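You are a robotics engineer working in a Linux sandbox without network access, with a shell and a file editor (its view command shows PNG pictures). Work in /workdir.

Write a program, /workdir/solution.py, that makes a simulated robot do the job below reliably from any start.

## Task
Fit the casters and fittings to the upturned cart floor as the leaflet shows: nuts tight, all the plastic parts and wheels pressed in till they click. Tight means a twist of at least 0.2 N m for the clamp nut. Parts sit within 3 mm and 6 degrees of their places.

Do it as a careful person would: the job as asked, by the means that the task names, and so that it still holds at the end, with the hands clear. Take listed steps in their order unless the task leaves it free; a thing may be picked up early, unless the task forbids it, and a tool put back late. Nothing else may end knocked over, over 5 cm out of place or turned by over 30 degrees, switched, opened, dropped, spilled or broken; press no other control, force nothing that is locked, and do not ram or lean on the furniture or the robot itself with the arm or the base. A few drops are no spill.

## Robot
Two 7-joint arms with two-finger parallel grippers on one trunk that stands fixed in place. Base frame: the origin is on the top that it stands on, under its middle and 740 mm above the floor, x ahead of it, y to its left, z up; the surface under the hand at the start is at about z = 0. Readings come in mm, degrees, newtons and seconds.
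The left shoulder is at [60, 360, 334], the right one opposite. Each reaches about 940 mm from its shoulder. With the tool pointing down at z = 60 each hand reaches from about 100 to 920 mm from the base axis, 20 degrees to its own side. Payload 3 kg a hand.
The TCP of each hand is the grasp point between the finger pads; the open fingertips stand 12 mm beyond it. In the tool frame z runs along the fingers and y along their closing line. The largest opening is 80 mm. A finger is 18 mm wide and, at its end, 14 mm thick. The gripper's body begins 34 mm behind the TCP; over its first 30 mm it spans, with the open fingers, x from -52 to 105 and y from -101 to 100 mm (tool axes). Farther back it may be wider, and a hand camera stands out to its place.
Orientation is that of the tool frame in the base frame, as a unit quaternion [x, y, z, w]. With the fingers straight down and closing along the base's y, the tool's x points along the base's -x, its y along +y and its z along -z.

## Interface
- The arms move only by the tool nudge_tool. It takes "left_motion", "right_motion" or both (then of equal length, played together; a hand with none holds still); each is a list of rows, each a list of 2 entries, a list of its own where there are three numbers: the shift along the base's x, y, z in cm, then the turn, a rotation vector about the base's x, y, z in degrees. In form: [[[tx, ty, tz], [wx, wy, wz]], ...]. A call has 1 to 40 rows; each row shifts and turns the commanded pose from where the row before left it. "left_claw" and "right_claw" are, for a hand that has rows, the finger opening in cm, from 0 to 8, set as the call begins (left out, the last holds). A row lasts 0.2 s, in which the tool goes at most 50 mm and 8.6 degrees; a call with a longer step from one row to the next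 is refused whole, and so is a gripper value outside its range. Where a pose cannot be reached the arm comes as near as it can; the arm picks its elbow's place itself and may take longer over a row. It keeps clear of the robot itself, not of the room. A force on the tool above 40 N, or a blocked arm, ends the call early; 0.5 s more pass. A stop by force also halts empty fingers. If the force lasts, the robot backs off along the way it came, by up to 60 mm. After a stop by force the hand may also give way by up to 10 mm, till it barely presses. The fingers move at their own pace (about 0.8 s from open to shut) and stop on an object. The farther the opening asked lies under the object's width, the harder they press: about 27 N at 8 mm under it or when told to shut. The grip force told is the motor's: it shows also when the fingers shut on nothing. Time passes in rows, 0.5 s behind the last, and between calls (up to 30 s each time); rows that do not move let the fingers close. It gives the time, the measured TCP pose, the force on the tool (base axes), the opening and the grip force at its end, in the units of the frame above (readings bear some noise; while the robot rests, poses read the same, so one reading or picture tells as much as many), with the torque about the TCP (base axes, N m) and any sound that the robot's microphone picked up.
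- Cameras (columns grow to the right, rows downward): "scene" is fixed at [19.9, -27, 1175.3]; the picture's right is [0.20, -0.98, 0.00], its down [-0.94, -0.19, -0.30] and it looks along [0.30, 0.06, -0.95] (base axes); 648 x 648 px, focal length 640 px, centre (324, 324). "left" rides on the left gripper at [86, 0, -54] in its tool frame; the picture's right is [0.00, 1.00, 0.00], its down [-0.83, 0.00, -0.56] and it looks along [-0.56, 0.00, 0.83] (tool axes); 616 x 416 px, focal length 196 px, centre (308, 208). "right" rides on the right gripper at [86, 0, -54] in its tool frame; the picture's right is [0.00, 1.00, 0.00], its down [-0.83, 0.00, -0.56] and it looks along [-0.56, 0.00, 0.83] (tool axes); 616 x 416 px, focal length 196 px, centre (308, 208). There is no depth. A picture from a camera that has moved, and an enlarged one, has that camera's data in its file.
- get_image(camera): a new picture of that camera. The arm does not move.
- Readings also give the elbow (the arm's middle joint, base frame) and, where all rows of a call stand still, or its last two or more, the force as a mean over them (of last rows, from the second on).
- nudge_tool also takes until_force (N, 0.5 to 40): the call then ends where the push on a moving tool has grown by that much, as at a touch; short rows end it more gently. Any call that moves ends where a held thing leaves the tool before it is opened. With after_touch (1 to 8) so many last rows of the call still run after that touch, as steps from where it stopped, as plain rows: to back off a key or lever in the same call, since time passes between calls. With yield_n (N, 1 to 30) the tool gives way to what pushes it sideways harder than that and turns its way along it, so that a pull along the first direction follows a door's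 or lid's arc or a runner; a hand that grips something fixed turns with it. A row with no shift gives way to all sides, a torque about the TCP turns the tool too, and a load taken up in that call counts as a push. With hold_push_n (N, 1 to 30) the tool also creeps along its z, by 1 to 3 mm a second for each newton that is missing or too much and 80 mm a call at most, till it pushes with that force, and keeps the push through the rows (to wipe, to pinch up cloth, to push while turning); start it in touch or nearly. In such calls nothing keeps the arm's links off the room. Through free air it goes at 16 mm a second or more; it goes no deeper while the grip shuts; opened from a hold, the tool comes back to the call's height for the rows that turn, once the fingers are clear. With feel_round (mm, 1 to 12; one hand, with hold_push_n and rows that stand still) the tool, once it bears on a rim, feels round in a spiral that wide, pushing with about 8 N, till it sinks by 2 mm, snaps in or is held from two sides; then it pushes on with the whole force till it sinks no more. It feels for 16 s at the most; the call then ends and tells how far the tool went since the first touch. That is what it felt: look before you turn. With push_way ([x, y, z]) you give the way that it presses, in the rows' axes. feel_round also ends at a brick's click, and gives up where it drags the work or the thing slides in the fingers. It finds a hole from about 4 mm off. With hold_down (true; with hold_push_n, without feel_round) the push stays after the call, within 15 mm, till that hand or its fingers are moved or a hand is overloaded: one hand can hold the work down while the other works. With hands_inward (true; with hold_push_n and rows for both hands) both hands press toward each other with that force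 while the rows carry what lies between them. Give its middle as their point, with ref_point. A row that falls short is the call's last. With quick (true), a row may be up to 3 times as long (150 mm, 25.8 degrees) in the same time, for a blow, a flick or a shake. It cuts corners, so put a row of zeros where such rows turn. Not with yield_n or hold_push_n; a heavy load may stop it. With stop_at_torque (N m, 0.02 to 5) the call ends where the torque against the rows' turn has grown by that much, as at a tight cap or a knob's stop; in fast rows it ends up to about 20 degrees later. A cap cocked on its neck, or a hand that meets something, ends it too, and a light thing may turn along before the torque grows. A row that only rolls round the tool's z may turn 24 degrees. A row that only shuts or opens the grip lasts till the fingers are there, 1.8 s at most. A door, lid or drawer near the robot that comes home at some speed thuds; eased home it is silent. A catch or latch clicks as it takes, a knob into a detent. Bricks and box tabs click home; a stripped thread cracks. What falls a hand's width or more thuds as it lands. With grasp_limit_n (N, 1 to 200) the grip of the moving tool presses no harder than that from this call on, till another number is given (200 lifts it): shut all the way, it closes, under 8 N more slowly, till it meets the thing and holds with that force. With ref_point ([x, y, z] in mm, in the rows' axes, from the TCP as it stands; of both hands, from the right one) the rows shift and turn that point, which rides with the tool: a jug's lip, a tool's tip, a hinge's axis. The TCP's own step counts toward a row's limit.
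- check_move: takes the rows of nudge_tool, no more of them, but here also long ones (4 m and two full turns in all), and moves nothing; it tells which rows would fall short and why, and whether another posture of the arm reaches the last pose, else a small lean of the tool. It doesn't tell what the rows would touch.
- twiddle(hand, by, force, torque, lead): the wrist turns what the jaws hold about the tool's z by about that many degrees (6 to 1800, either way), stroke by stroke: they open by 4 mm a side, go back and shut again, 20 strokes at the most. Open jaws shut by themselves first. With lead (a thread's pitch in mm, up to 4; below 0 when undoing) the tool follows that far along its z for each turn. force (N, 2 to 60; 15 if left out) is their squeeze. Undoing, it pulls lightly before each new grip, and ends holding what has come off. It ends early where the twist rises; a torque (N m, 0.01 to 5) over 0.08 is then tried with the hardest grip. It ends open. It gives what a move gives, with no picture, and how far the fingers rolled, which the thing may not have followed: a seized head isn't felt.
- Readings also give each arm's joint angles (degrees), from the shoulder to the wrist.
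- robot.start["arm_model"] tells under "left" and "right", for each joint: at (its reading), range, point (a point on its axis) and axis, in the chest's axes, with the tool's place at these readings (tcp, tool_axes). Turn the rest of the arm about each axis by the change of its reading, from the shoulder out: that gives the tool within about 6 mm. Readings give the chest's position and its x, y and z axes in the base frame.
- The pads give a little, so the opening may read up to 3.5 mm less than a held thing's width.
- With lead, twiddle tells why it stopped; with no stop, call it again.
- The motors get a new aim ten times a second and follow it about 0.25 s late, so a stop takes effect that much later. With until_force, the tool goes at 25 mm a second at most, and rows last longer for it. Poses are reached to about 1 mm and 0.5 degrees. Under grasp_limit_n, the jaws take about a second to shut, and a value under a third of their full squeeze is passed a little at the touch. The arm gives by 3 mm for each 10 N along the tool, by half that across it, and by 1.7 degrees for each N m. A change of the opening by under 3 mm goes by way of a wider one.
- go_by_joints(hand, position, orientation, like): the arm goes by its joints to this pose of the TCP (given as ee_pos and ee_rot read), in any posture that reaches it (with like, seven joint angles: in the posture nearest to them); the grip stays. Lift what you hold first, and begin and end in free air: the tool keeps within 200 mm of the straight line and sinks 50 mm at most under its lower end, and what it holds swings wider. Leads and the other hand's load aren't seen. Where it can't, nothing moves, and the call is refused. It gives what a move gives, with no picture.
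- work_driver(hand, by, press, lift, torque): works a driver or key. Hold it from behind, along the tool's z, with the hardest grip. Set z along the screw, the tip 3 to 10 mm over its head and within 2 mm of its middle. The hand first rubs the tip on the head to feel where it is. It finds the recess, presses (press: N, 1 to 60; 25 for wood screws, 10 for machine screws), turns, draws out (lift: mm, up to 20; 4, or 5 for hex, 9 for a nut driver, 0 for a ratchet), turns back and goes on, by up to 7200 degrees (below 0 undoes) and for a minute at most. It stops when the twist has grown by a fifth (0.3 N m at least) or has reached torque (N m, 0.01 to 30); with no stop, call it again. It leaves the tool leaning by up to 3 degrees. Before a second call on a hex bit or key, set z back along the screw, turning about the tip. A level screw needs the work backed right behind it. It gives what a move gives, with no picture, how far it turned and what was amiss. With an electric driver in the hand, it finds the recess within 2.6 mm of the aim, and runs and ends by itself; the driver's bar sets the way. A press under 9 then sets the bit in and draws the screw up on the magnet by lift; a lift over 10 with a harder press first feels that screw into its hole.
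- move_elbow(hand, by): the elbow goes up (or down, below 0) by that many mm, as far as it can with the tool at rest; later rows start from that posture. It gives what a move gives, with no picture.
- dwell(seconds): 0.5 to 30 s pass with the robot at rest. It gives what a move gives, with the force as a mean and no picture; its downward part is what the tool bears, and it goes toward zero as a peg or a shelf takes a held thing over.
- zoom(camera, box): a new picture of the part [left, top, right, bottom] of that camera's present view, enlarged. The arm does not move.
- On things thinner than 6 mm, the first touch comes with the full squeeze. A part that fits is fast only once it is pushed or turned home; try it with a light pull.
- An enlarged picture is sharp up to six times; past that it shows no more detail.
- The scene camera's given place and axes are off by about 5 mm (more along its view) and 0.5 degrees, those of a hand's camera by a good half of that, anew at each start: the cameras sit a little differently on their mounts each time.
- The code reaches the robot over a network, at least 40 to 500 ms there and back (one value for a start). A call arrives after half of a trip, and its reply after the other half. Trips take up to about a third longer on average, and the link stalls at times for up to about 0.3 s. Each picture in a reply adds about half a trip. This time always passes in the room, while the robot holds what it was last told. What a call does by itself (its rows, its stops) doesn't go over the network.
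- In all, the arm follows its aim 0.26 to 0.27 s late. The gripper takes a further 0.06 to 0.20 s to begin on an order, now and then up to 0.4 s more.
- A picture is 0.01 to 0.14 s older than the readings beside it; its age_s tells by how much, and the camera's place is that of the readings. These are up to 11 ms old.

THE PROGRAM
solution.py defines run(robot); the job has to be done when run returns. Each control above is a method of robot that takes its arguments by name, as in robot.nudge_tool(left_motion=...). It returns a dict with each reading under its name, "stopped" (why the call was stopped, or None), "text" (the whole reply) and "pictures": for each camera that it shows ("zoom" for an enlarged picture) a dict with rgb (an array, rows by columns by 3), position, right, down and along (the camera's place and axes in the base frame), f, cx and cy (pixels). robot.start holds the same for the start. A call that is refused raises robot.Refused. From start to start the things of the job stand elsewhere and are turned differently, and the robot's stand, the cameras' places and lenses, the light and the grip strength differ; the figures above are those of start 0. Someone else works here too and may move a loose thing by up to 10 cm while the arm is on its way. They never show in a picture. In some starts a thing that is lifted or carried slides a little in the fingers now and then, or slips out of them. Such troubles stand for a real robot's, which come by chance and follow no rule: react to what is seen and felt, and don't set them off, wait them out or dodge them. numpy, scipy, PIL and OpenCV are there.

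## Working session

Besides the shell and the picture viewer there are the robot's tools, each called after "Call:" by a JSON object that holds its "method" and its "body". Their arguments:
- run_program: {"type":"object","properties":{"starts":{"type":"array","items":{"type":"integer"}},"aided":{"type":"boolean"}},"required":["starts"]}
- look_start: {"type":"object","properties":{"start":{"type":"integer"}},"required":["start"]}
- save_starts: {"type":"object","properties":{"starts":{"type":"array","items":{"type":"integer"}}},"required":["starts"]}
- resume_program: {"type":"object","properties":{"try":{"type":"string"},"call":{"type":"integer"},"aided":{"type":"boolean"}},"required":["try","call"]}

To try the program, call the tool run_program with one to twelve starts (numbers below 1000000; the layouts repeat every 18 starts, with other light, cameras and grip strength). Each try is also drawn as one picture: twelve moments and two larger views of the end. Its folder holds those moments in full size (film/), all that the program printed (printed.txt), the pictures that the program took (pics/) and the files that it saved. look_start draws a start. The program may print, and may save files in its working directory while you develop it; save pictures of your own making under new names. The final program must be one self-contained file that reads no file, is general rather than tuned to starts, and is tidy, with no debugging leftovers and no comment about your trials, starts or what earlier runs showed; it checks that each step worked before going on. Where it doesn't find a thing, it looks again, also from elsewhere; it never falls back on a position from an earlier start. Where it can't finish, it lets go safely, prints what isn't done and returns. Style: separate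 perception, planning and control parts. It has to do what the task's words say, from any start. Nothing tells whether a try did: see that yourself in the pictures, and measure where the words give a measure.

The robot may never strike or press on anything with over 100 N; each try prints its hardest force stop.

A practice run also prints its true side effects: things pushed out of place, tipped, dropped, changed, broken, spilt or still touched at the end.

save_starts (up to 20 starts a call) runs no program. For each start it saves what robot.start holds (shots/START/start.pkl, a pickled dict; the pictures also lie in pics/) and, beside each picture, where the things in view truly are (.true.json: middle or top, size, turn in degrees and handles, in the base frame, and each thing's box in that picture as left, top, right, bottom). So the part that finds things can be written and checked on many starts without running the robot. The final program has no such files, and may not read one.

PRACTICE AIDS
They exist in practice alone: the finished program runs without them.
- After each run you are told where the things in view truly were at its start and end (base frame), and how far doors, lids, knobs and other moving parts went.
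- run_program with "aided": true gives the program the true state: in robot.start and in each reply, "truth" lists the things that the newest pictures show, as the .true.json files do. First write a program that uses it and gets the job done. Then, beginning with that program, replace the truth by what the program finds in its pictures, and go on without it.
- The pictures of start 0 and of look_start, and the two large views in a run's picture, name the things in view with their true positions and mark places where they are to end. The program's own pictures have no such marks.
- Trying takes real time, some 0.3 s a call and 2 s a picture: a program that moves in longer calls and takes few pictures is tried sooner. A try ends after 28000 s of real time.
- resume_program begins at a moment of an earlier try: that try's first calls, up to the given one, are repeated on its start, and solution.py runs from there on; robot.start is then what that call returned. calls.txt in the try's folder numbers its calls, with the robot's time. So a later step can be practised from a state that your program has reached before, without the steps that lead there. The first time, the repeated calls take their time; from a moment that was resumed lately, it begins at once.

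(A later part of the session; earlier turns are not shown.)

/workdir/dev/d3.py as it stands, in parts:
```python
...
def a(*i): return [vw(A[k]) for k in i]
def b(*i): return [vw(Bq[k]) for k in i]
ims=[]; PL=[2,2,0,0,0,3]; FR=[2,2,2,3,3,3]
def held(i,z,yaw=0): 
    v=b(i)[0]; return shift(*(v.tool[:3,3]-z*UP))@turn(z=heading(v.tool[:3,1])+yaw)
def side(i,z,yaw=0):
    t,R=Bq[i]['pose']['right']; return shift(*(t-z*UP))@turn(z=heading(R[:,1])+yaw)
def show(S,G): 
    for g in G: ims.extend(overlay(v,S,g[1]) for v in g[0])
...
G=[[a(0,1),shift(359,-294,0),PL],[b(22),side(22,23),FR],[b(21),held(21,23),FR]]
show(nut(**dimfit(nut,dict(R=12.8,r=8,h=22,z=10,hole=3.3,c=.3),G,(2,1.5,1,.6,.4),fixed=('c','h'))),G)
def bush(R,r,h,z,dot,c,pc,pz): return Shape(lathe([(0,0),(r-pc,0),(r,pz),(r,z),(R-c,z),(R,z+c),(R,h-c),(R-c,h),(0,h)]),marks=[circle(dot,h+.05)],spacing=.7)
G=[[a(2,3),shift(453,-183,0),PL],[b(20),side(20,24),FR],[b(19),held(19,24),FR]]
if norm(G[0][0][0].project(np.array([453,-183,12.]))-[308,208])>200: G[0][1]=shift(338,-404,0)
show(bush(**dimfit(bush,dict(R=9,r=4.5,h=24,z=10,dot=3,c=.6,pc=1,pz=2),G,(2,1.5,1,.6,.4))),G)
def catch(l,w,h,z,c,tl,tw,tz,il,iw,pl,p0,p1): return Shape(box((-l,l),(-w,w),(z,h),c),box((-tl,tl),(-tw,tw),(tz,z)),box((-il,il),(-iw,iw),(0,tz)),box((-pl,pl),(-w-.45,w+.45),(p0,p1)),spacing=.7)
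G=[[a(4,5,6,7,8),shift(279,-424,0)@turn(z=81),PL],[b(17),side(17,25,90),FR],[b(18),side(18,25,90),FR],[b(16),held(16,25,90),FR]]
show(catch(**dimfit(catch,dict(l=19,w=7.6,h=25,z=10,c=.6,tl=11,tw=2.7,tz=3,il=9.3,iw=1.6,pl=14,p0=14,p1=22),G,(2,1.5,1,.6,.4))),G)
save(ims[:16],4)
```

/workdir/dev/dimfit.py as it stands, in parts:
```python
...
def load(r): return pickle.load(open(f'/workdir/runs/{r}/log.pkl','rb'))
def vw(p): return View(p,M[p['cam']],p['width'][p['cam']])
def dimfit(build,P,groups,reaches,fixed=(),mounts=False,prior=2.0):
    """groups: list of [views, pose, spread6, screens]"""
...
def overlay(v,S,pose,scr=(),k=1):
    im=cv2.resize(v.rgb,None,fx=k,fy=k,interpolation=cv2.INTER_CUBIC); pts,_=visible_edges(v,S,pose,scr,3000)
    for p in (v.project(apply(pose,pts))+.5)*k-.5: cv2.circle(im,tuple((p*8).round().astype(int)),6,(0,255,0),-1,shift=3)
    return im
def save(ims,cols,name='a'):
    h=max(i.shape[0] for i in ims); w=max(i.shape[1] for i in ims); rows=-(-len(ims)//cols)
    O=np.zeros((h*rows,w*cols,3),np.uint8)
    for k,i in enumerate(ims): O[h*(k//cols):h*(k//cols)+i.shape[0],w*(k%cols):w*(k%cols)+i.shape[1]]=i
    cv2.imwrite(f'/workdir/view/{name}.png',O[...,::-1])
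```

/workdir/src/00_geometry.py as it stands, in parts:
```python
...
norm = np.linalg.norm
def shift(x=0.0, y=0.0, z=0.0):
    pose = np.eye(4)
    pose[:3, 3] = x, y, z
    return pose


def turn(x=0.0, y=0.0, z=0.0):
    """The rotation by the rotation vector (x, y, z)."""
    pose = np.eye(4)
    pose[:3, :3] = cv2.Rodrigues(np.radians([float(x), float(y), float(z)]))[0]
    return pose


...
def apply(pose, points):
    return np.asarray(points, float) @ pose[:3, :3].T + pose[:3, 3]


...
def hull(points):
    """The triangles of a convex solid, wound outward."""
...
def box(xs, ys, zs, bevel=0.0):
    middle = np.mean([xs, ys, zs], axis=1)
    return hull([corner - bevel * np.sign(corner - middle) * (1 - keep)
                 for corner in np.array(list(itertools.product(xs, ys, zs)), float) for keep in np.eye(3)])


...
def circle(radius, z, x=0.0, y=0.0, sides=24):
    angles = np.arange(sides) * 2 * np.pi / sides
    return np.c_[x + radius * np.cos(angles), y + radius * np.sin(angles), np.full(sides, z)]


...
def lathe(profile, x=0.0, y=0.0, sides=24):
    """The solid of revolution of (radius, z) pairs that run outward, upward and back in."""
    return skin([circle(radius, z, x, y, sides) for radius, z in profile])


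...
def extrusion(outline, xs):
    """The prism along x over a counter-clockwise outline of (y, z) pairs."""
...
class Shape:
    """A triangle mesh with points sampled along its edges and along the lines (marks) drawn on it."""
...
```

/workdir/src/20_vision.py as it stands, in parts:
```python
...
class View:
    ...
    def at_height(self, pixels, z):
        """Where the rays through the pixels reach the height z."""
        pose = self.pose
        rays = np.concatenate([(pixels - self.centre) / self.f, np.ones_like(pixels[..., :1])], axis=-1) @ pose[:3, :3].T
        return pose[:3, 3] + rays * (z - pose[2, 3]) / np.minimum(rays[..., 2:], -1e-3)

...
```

View /workdir/view/a.png

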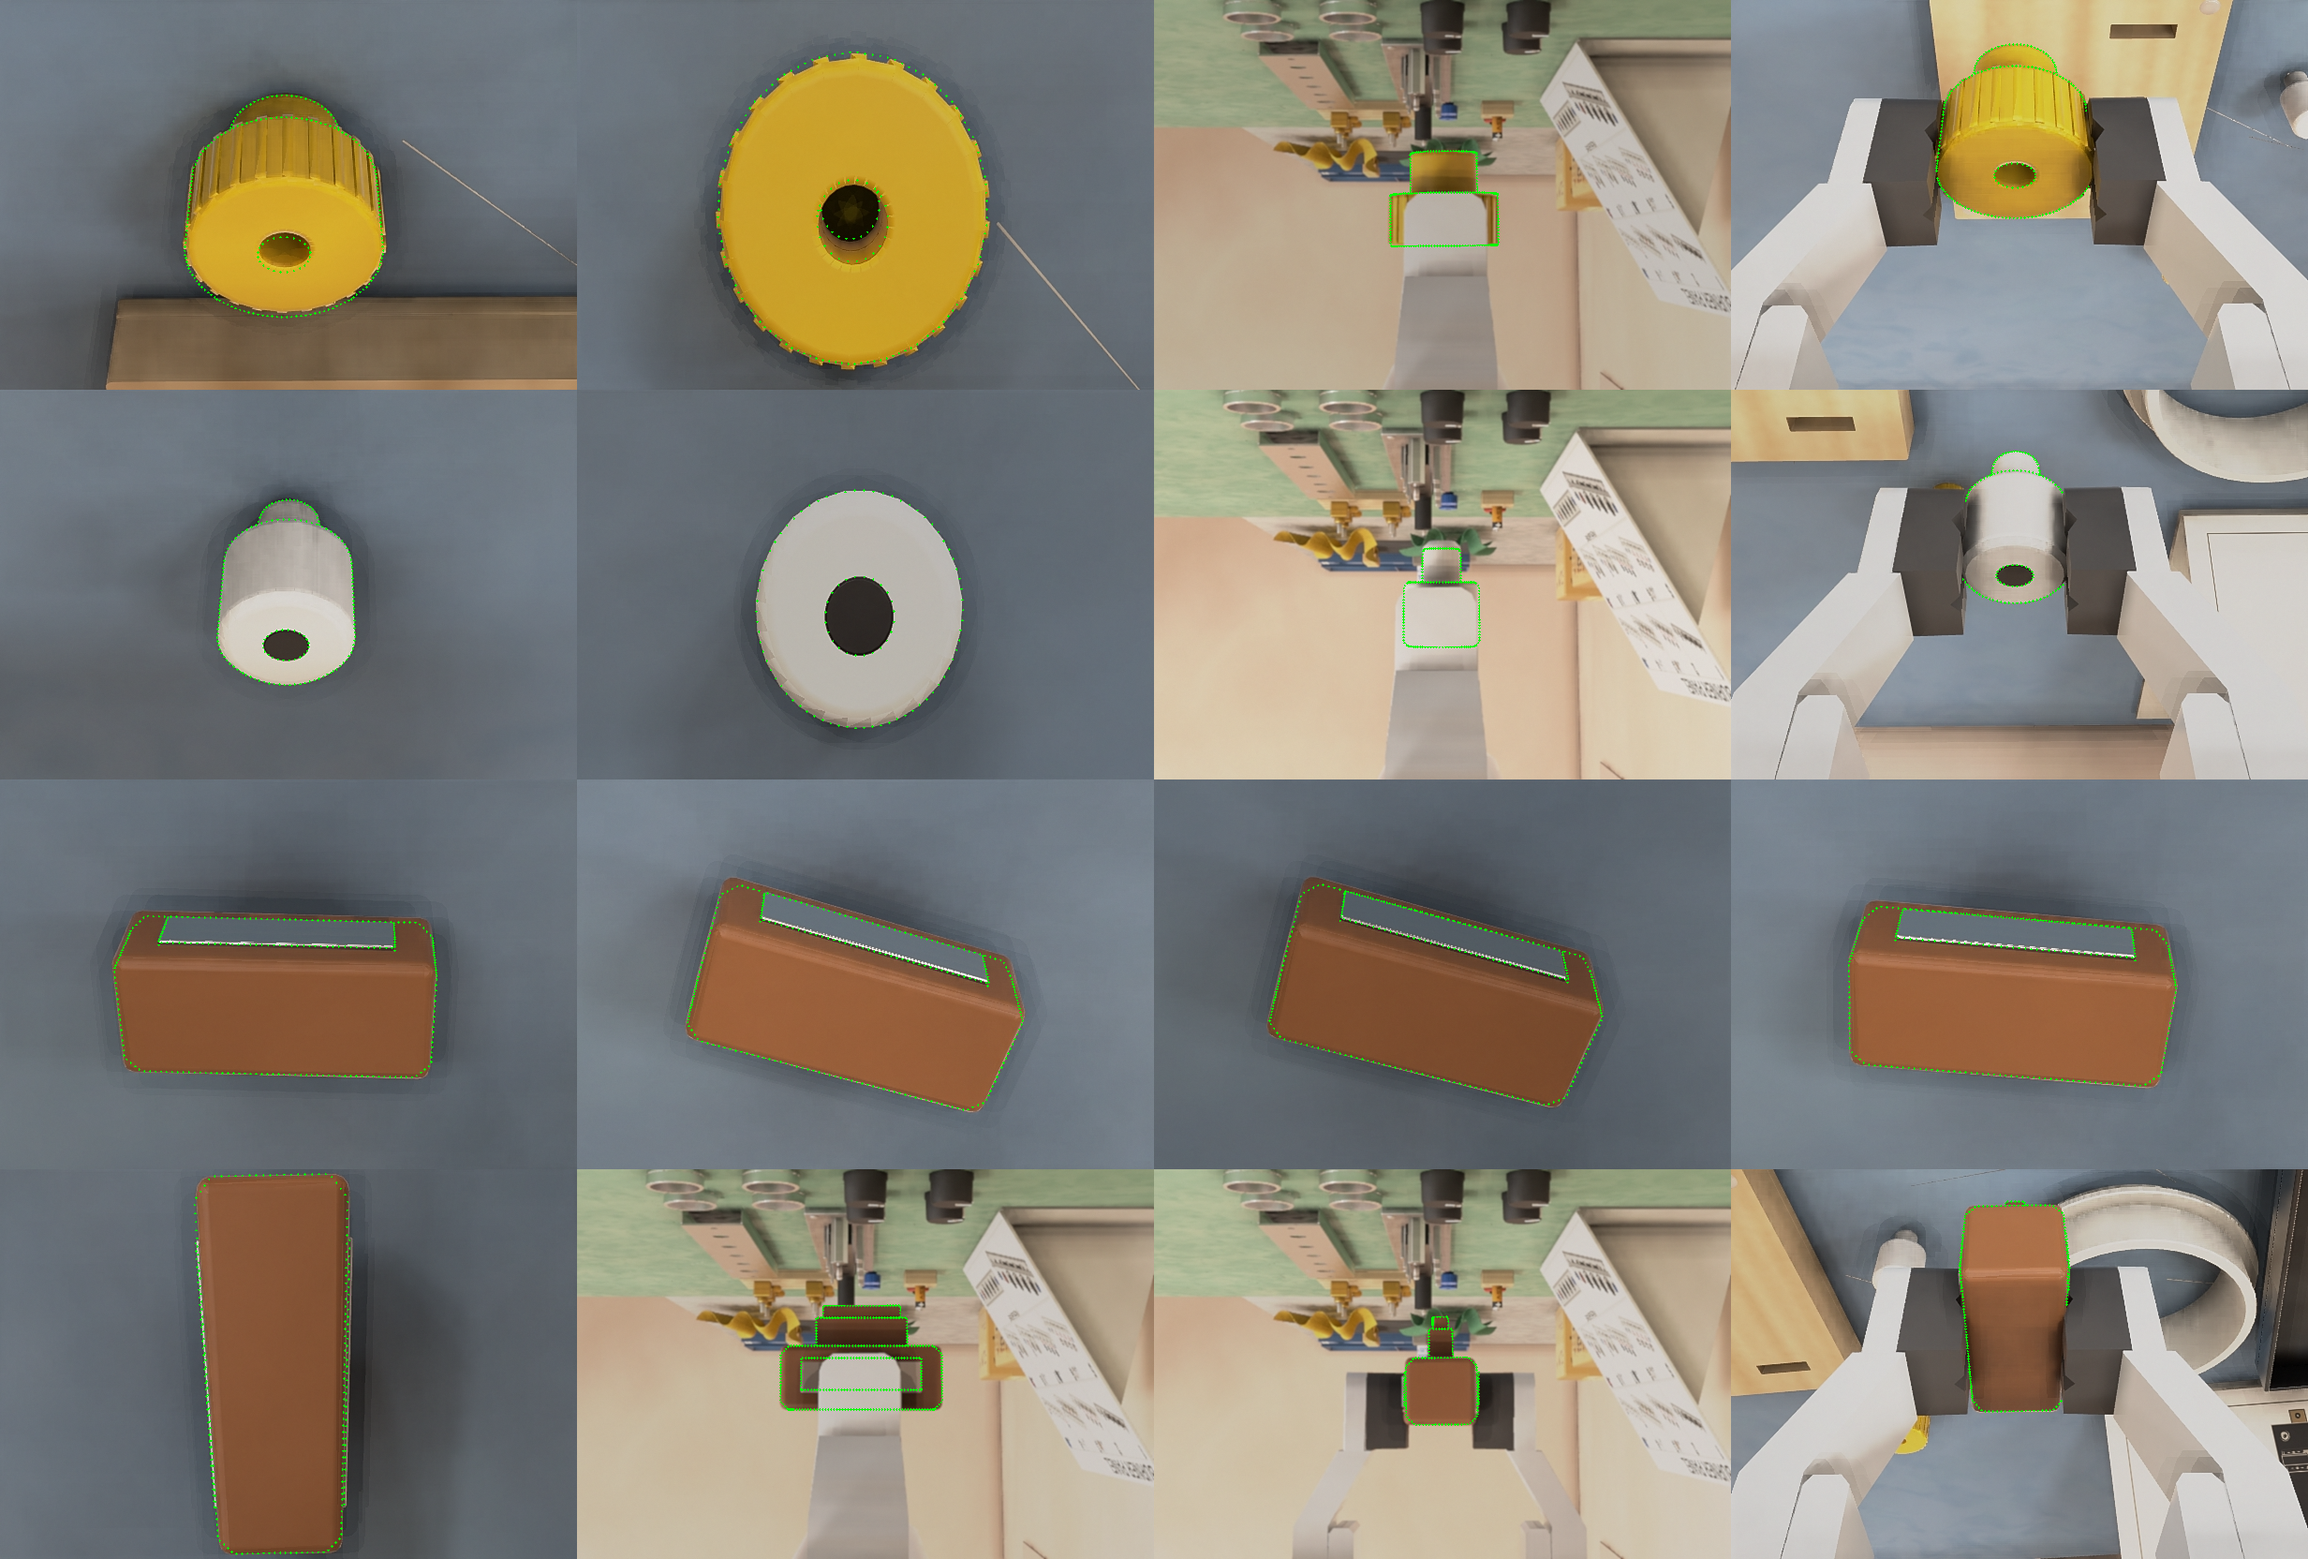

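```bash
cd /workdir && sed -i "s/^M\['left'\].error.*/M['left'].error[:6]=[1.68,-1.03,1.65,0.09,-0.11,0.1]; M['right'].error[:6]=[1.55,0.32,-4.12,0.025,-0.07,0.26]/" dev/dimfit.py && python - <<'E'
s=open('dev/d3.py').read()
s=s.replace("fixed=('c','h')","fixed=('c',)").replace(",[b(20),side(20,24),FR]","").replace("G[0][1]=shift(338,-404,0)","G[0][1]=shift(338,-404,0)").replace("p0=14,p1=22),G,(2,1.5,1,.6,.4)","p0=13,p1=21),G,(1,.7,.5,.4),fixed=('c',)").replace("c=.6,tl","c=.55,tl").replace("pc=1,pz=2),G,(2,1.5,1,.6,.4)","pc=1,pz=2),G,(1.5,1,.6,.4),fixed=('z','pc','pz')")
s=s.replace("save(ims[:16],4)",'''ims=[]
def ring(R,r,h,fl,f0,f1,sp): return Shape(lathe([(r,0),(sp,0),(sp,f0),(fl,f0),(fl,f1),(R,f1),(R,h),(r,h),(r,0)],sides=48))
t,R=Bq[27]['pose']['right']; t2=b(26)[0].tool[:3,3]
G=[[a(12,13),shift(483,-98,0),PL],[b(27),shift(*(t+[-43.5,0,-30])),FR]]
show(ring(**dimfit(ring,dict(R=45,r=41,h=28,fl=51,f0=8,f1=11,sp=44.5),G,(3,2,1.5,1,.6,.4))),G)
def wheel(R,w,c,cr,hub,al,ar,hw): return Shape(apply(turn(y=90),lathe([(0,-al),(ar,-al),(ar,-hw),(hub,-hw),(hub,-w),(R-cr,-w),(R,c-w),(R,w-c),(R-cr,w),(hub,w),(hub,hw),(ar,hw),(ar,al),(0,al)],sides=32)),spacing=1)
G=[[b(24),side(24,23.5),FR],[b(25),side(25,23.5),FR],[b(23),held(23,23.5),FR]]
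show(wheel(**dimfit(wheel,dict(R=24.7,w=10,c=2,cr=2,hub=17,al=17,ar=4,hw=10.75),G,(3,2,1.5,1,.6,.4))),G)
def fork(w,l,t,hy,hr,x0,x1,py,b,tp,h,sw,sz,fz,fw):
    o=[(-b,t),(b,t),(tp,h),(fw,h),(sw,fz),(sw,sz),(-sw,sz),(-sw,fz),(-fw,h),(-tp,h)]
    return Shape(box((-w,w),(-l,l),(0,t)),*[extrusion([(py+y,z) for y,z in o],xs) for xs in((-x1,-x0),(x0,x1))],marks=[circle(hr,t+.02,0,hy)])
v=b(28,29,30); print([x.at_height(np.array([308,208.]),10) for x in v])
G=[[a(14),shift(195,193,0)@turn(z=-102),PL],[v,shift(240,428,0)@turn(z=106),PL]]
if norm(v[0].at_height(np.array([308,208.]),10)[:2]-[435,293])<60: G[1][1]=shift(435,293,0)@turn(z=-44)
show(fork(**dimfit(fork,dict(w=17,l=45,t=2.5,hy=-31,hr=3.75,x0=12,x1=15,py=24,b=17,tp=13,h=40,sw=4.3,sz=27.5,fz=36.5,fw=6.5),G,(2,1.5,1,.6,.4))),G)
def rail(l,w,h,t,s,hy,hr): return Shape(extrusion([(-w,0),(w,0),(w,h),(w-s,h),(w-s,t),(s-w,t),(s-w,h),(-w,h)],(-l,l)),marks=[circle(hr,t+.02,x) for x in(-hy,hy)])
G=[[a(17,18,19,20,21),shift(391,520,0)@turn(z=-90),PL]]
show(rail(**dimfit(rail,dict(l=134,w=20,h=14,t=2,s=1.7,hy=55,hr=3.75),G,(2,1.5,1,.6,.4))),G)
save(ims[:16],4)''')
open('dev/d3.py','w').write(s)
E
python dev/d3.py
```

```text
{'R': 12.99, 'r': 8.03, 'h': 21.57, 'z': 10.05, 'hole': 3.38, 'c': 0.3}
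   [ 359.48 -294.     -0.  ] [-0.    0.   -1.76]
   [ 431.01 -121.03  177.24] [-0.68  0.9  90.12]
   [ 357.45 -292.58   86.6 ] [ 0.54  0.81 89.31]
{'R': 9.05, 'r': 4.71, 'h': 23.54, 'z': 10.0, 'dot': 3.0, 'c': 1.02, 'pc': 1.0, 'pz': 2.0}
   [ 338.   -403.45   -0.  ] [0.   0.   0.49]
   [ 453.26 -182.04   86.08] [ 0.53  0.07 89.75]
{'l': 18.76, 'w': 7.79, 'h': 24.34, 'z': 9.92, 'c': 0.55, 'tl': 10.82, 'tw': 2.75, 'tz': 2.88, 'il': 9.31, 'iw': 2.11, 'pl': 14.0, 'p0': 13.21, 'p1': 20.63}
   [ 279.07 -423.94   -0.  ] [-0.    0.   81.62]
   [ 429.84 -118.46  173.58] [  -0.29   -0.99 -179.17]
   [ 430.37 -118.43  176.8 ] [  1.71  -0.36 -90.51]
   [ 369.64 -125.5    85.24] [  0.98   1.1  172.09]
{'R': 44.68, 'r': 40.88, 'h': 27.85, 'fl': 50.72, 'f0': 7.91, 'f1': 11.07, 'sp': 44.72}
   [482.94 -98.36  -0.  ] [-0.    0.   -0.78]
   [ 386.72 -117.11  167.64] [0.14 0.42 0.57]
{'R': 24.96, 'w': 10.42, 'c': 2.47, 'cr': 2.58, 'hub': 17.16, 'al': 16.76, 'ar': 4.04, 'hw': 10.62}
   [ 431.15 -119.12  177.77] [ 0.42 -0.55 90.01]
   [ 429.88 -119.44  176.77] [  -0.83    0.09 -179.97]
   [ 353.93 -205.95   86.7 ] [ 0.02 -0.89 77.28]
[array([436.32, 296.41,  10.  ]), array([438.1 , 292.06,  10.  ]), array([435.41, 293.85,  10.  ])]
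{'w': 17.16, 'l': 45.2, 't': 2.66, 'hy': -30.93, 'hr': 3.75, 'x0': 11.96, 'x1': 15.13, 'py': 24.12, 'b': 18.05, 'tp': 13.06, 'h': 39.74, 'sw': 4.3, 'sz': 27.55, 'fz': 36.5, 'fw': 6.41}
   [194.64 193.38  -0.  ] [   0.      0.   -102.43]
   [435.32 293.38   0.  ] [ -0.    -0.   -43.86]
{'l': 134.09, 'w': 20.04, 'h': 13.53, 't': 1.69, 's': 1.94, 'hy': 55.09, 'hr': 3.76}
   [391.08 520.07  -0.  ] [  0.     0.   -89.59]
```

View /workdir/view/a.png

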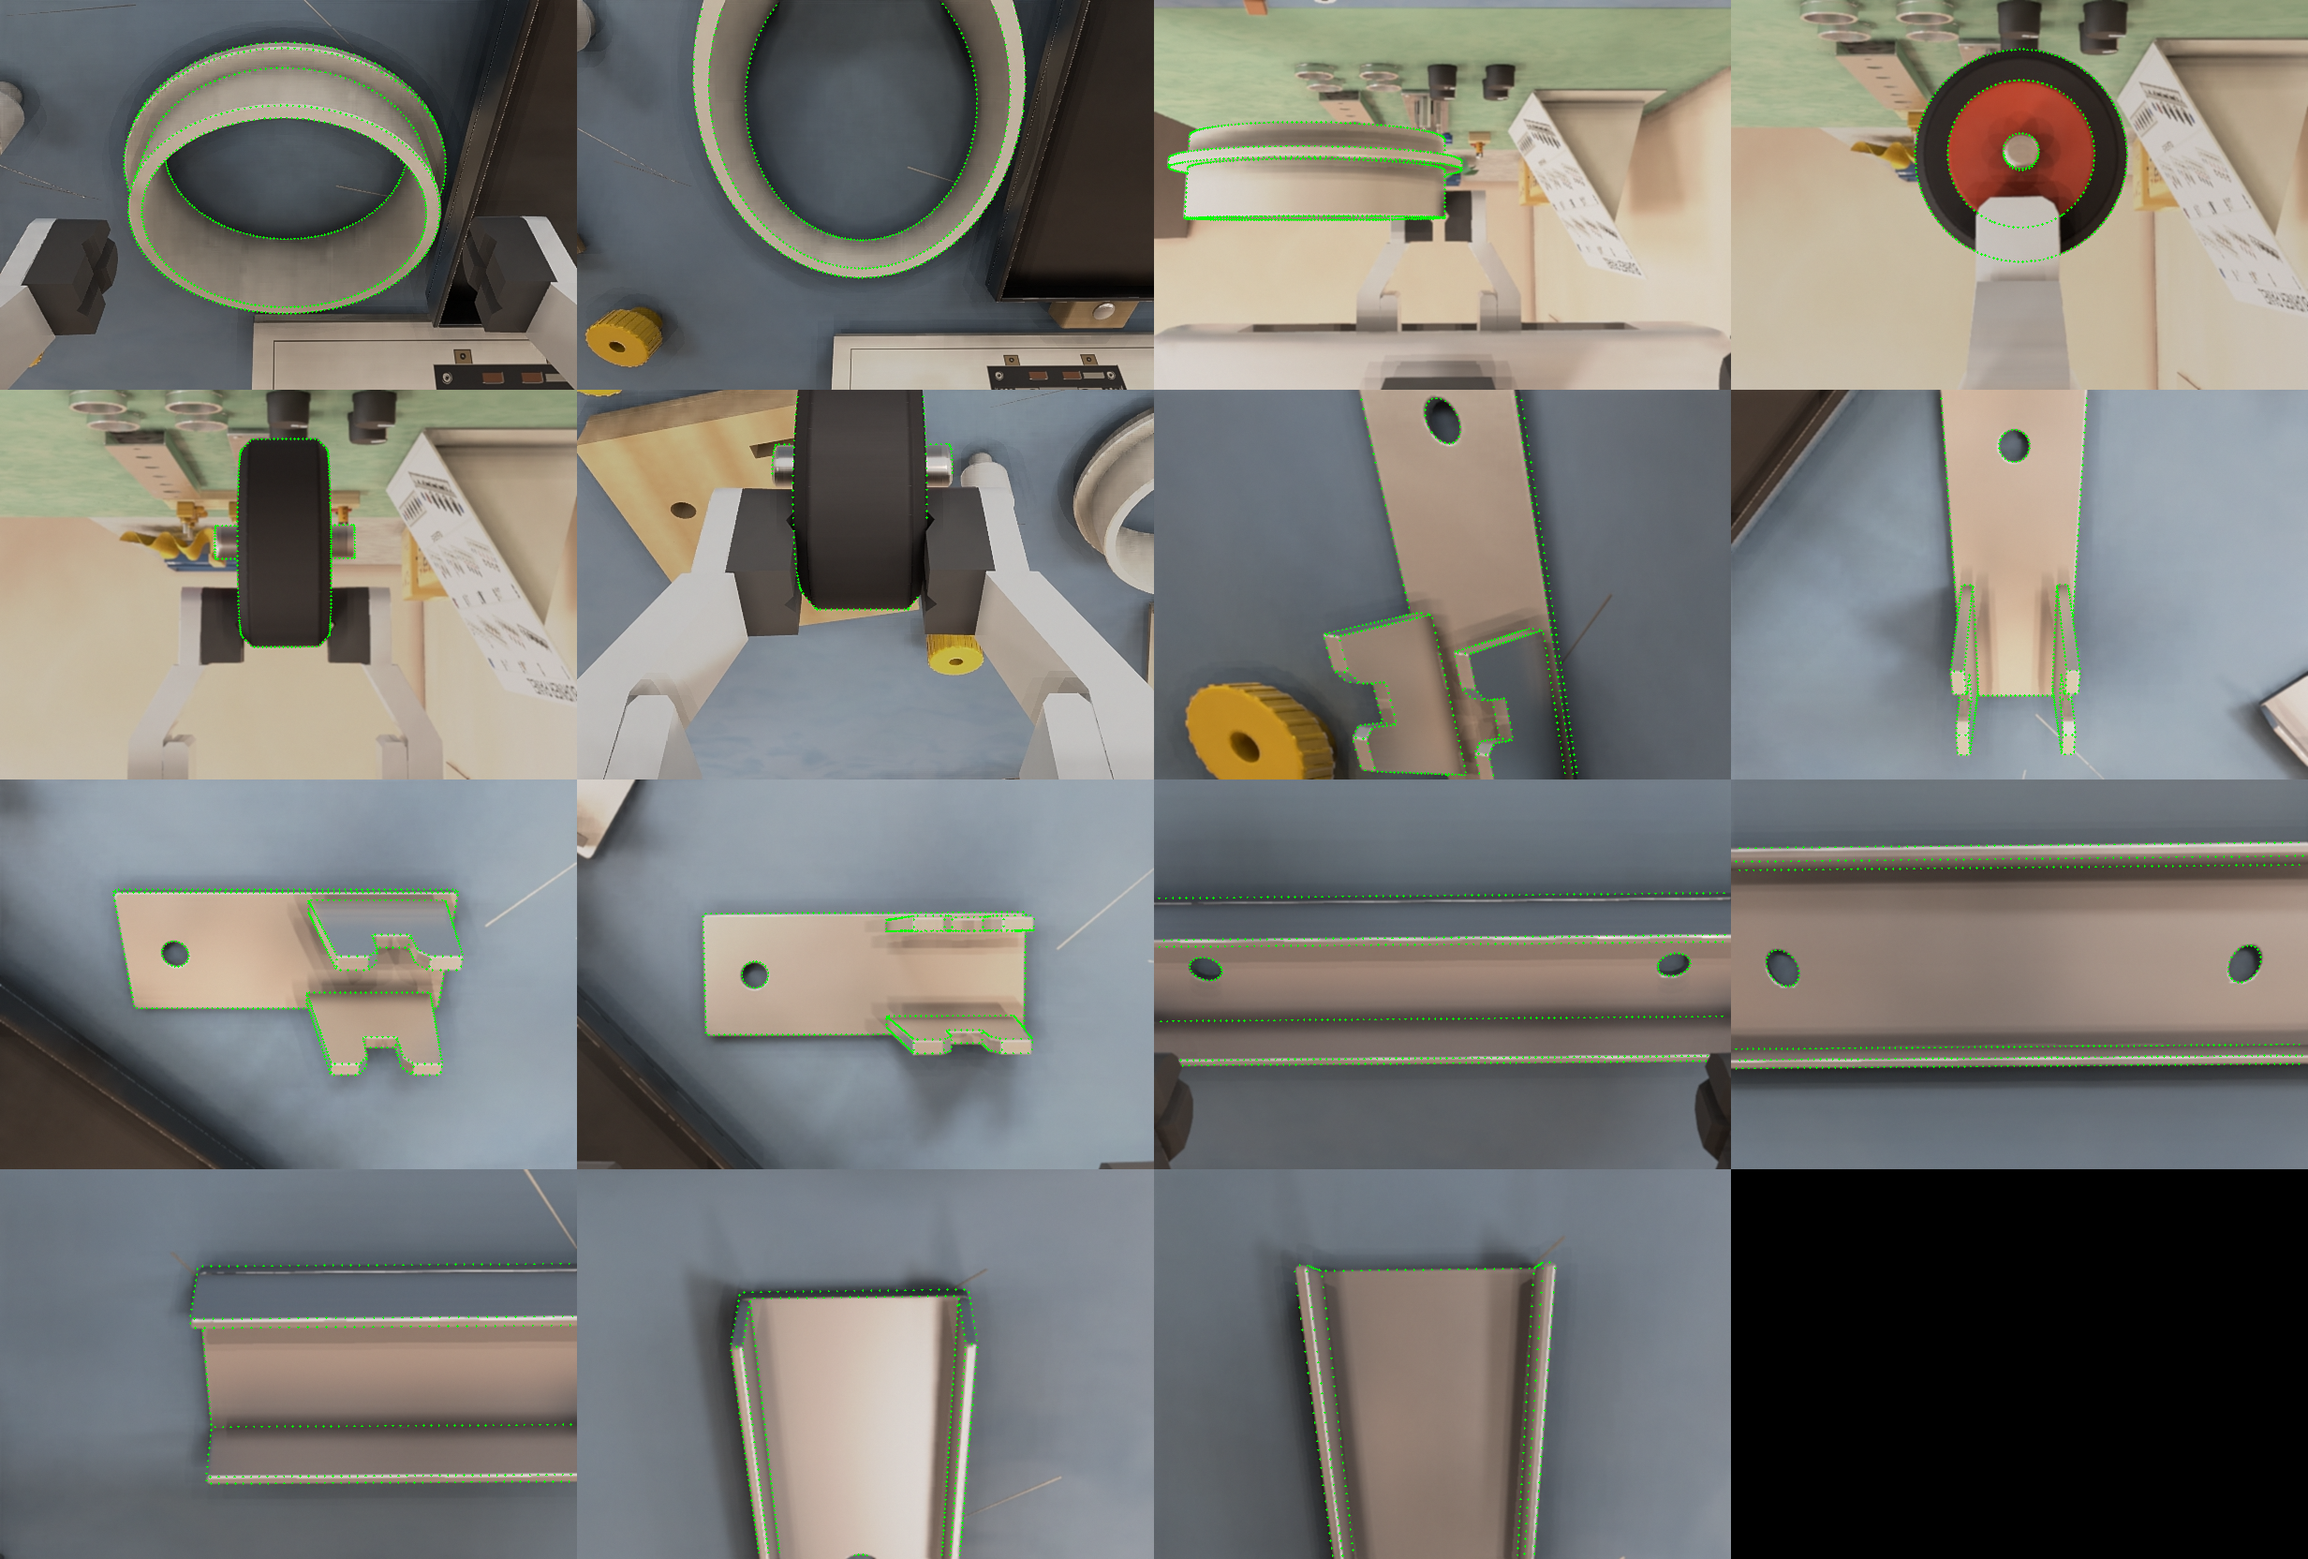

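```bash
cd /workdir
python - <<'E'
import pickle
s=pickle.load(open('shots/3/start.pkl','rb'))
print([k for k in s]); import pprint; pprint.pprint(s['arm_model'],width=200,compact=True)
for k in range(18):
    s=pickle.load(open(f'shots/{k}/start.pkl','rb')); print(k,s['chest position'],s['arm_model']['left']['joints'][0]['point'] if 'joints' in s['arm_model']['left'] else '',s['left_ee_pos'],s['right_ee_pos'])
E
python - <<'E'
exec(open('/workdir/dev/dimfit.py').read())
L=load('008_start2')[:-1]
save([L[i]['rgb'] for i in (0,1,2,3,4,5)],3)
E
```

```text
['stopped', 'text', 'time_s', 'left_ee_pos', 'left_ee_rot', 'left_contact_force', 'left_moment', 'left_gripper_width', 'left_gripper_force', 'left_joint angles', 'left_elbow', 'right_ee_pos', 'right_ee_rot', 'right_contact_force', 'right_moment', 'right_gripper_width', 'right_gripper_force', 'right_joint angles', 'right_elbow', 'chest position', 'chest axes', 'pictures', 'arm_model']
{'left': {'at': [-0.93, -8.19, 4.83, 139.44, 0.92, 48.71, 3.25],
          'axis': [[0.0, 0.0, -1.0], [-0.0161, 0.9999, 0.0], [0.1424, 0.0023, -0.9898], [0.0672, 0.9977, 0.012], [-0.7502, 0.0426, 0.6598], [0.0567, 0.9984, 0.0], [0.0, 0.0, 1.0]],
          'point': [[60.0, 360.0, 0.0], [60.0, 360.0, 0.0], [15.0, 359.3, 312.8], [96.5, 353.6, 324.5], [438.8, 332.9, 133.2], [438.8, 332.9, 133.2], [526.7, 327.9, 26.2]],
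          'range': [[-164.0, 164.0], [-99.0, 99.0], [-164.0, 164.0], [6.0, 174.0], [-164.0, 164.0], [-33.0, 179.0], [-209.0, 119.0]],
          'slides': [False, False, False, False, False, False, False],
          'tcp': [526.7, 327.9, -73.8],
          'tool_axes': [[-1.0, 0.0, 0.0], [0.0, 1.0, 0.0], [0.0, 0.0, -1.0]]},
 'right': {'at': [0.25, 18.7, -0.27, 104.3, 0.1, 57.0, -0.06],
           'axis': [[0.0, 0.0, 1.0], [-0.0043, 1.0, 0.0], [0.3206, 0.0014, 0.9472], [0.0001, 1.0, -0.0015], [0.8387, -0.0009, -0.5446], [0.001, 1.0, 0.0], [0.0001, 0.0, -1.0]],
           'point': [[60.0, -360.0, 0.0], [60.0, -360.0, 0.0], [161.3, -359.6, 299.4], [239.4, -359.6, 272.9], [606.4, -359.9, 133.0], [606.4, -359.9, 133.0], [694.4, -359.9, 26.0]],
           'range': [[-164.0, 164.0], [-99.0, 99.0], [-164.0, 164.0], [6.0, 174.0], [-164.0, 164.0], [-33.0, 179.0], [-209.0, 119.0]],
           'slides': [False, False, False, False, False, False, False],
           'tcp': [694.5, -360.0, -74.0],
           'tool_axes': [[-1.0, -0.0001, -0.0001], [-0.0001, 1.0, 0.0], [0.0001, 0.0, -1.0]]}}
0 [0.0, 0.3, 333.9]  [632.8, 283.3, 253.5] [663.1, -205.8, 288.6]
1 [-0.1, -0.0, 334.0]  [472.6, 299.5, 293.4] [503.3, -130.1, 310.4]
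2 [0.3, -0.2, 334.1]  [505.3, 442.8, 251.0] [534.9, -44.9, 294.7]
3 [-0.1, -0.0, 333.9]  [526.7, 327.8, 260.2] [694.4, -360.2, 260.1]
4 [-0.1, -0.1, 334.0]  [573.5, 5.5, 340.5] [454.9, -480.0, 339.1]
5 [-0.1, 0.1, 333.9]  [634.0, 174.6, 326.7] [577.4, -306.8, 318.2]
6 [-0.0, 0.0, 333.9]  [464.8, 240.8, 301.3] [509.7, -104.8, 353.9]
7 [-0.1, 0.2, 334.0]  [537.0, 403.8, 281.0] [629.0, -34.0, 332.3]
8 [-0.0, -0.1, 334.2]  [581.9, 319.0, 289.9] [603.1, -126.5, 266.4]
9 [0.1, 0.1, 334.1]  [566.6, 284.5, 352.6] [615.4, -154.0, 262.9]
10 [-0.0, 0.0, 334.1]  [558.3, 324.9, 331.1] [565.0, -126.6, 256.1]
11 [-0.0, 0.1, 334.0]  [620.9, -34.2, 329.4] [452.5, -490.8, 344.9]
12 [-0.2, 0.1, 334.0]  [554.2, 78.7, 324.8] [469.4, -348.2, 321.1]
13 [-0.1, -0.3, 333.9]  [486.3, 285.6, 334.4] [657.2, -166.5, 318.0]
14 [-0.2, 0.1, 334.1]  [470.6, 479.8, 294.3] [584.4, -111.9, 293.4]
15 [0.1, -0.1, 334.0]  [558.0, 46.3, 352.1] [440.0, -406.8, 358.5]
16 [-0.0, 0.1, 334.0]  [455.1, 290.1, 316.5] [579.3, -66.1, 262.3]
17 [-0.0, 0.1, 334.0]  [683.5, 32.5, 262.4] [419.5, -398.9, 326.8]
```

View /workdir/view/a.png

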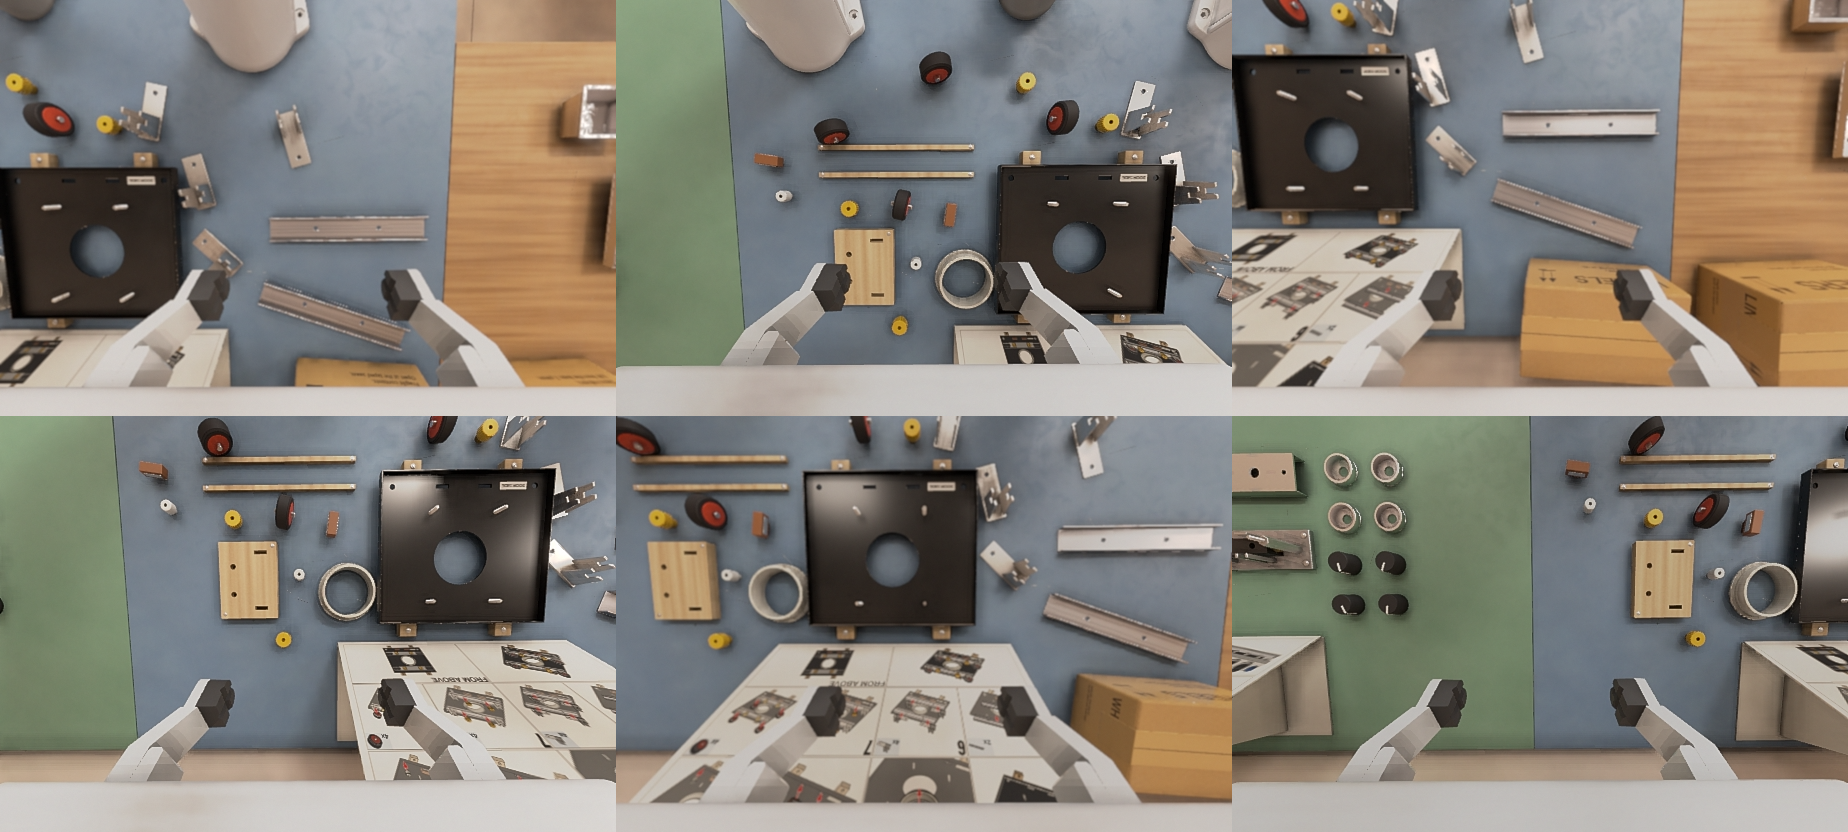

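```bash
cd /workdir && cat > dev/d4.py <<'E'
exec(open('dev/dimfit.py').read())
V=[vw(p) for p in load('008_start2')[:-1]]+[vw(p) for p in load('010_start2') if p['tag']=='floor' ]+[vw(p) for p in load('007_start2') if p['tag'].startswith('floor')]
PL=[3,3,0,0,0,3]; N=[0]*6; F=shift(427.2,96.02,0); ims=[]
def leaf(x,w,d,h,b): return Shape(hull([(x+a,y,z) for a,z in((0,0),(d,h),(b,0)) for y in(-w,w)]),spacing=4)
S=[]
G=[[V,F,[0,3,0,0,0,1]]]; S.append((leaf(**dimfit(leaf,dict(x=148,w=208,d=110,h=270,b=190),G,(25,20,15,10,6,3,2),prior=30)),G[0][1]))
def cart(a,b,h): return Shape(box((-a,a),(-b,b),(0,h)),spacing=4)
G=[[V[:8],shift(720,545,0)@turn(z=-5),[20,20,0,0,0,5]]]; S.append((cart(**dimfit(cart,dict(a=80,b=115,h=120),G,(25,20,15,10,6,3,2),prior=30)),G[0][1]))
def block(a,b): return Shape(box((-a,a),(-b,b),(0,16)),spacing=2)
G=[[V,F@shift(35,-372,0),PL]]; S.append((block(**dimfit(block,dict(a=63,b=50),G,(6,4,3,2,1))),G[0][1]))
def strips(a,b,g): return Shape(*[box((x-a,x+a),(-b,b),(0,8)) for x in(-g,g)],spacing=2)
G=[[V,F@shift(-148,-312,0),PL]]; S.append((strips(**dimfit(strips,dict(a=4,b=130,g=23),G,(6,4,3,2,1))),G[0][1]))
def bat(x0,x1,y,w,h): return Shape(*[box((x0,x1),(s*y-w,s*y+w),(0,h)) for s in(-1,1)],spacing=2)
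scr=apply(F,box((-137,110),(-140,140),(15.5,27)))
G=[[V,F,N,scr]]; S.append((bat(**dimfit(bat,dict(x0=-162,x1=135,y=85,w=15,h=15),G,(6,4,3,2,1))),G[0][1]))
for i in (0,1,2,3,4,5):
    v=V[i]; o=v.rgb.copy()
    for s,p in S: v.rgb=overlay(v,s,p)
    ims.append(v.rgb)
save(ims,3)
E
python dev/d4.py
```

```text
{'x': 149.73, 'w': 210.19, 'd': 134.88, 'h': 256.59, 'b': 187.36}
   [427.2   96.66   0.  ] [ 0.   -0.   -0.01]
{'a': 80.35, 'b': 109.73, 'h': 109.24}
   [718.56 534.79   0.  ] [ 0.    0.   -4.04]
{'a': 66.33, 'b': 50.18}
   [ 462.29 -272.15   -0.  ] [-0. -0. -0.]
{'a': 4.26, 'b': 131.65, 'g': 22.96}
   [ 279.22 -215.75   -0.  ] [-0.  0.  0.]
{'x0': -163.11, 'x1': 136.65, 'y': 85.08, 'w': 14.8, 'h': 13.16}
   [427.2   96.02  -0.  ] [ 0. -0.  0.]
```

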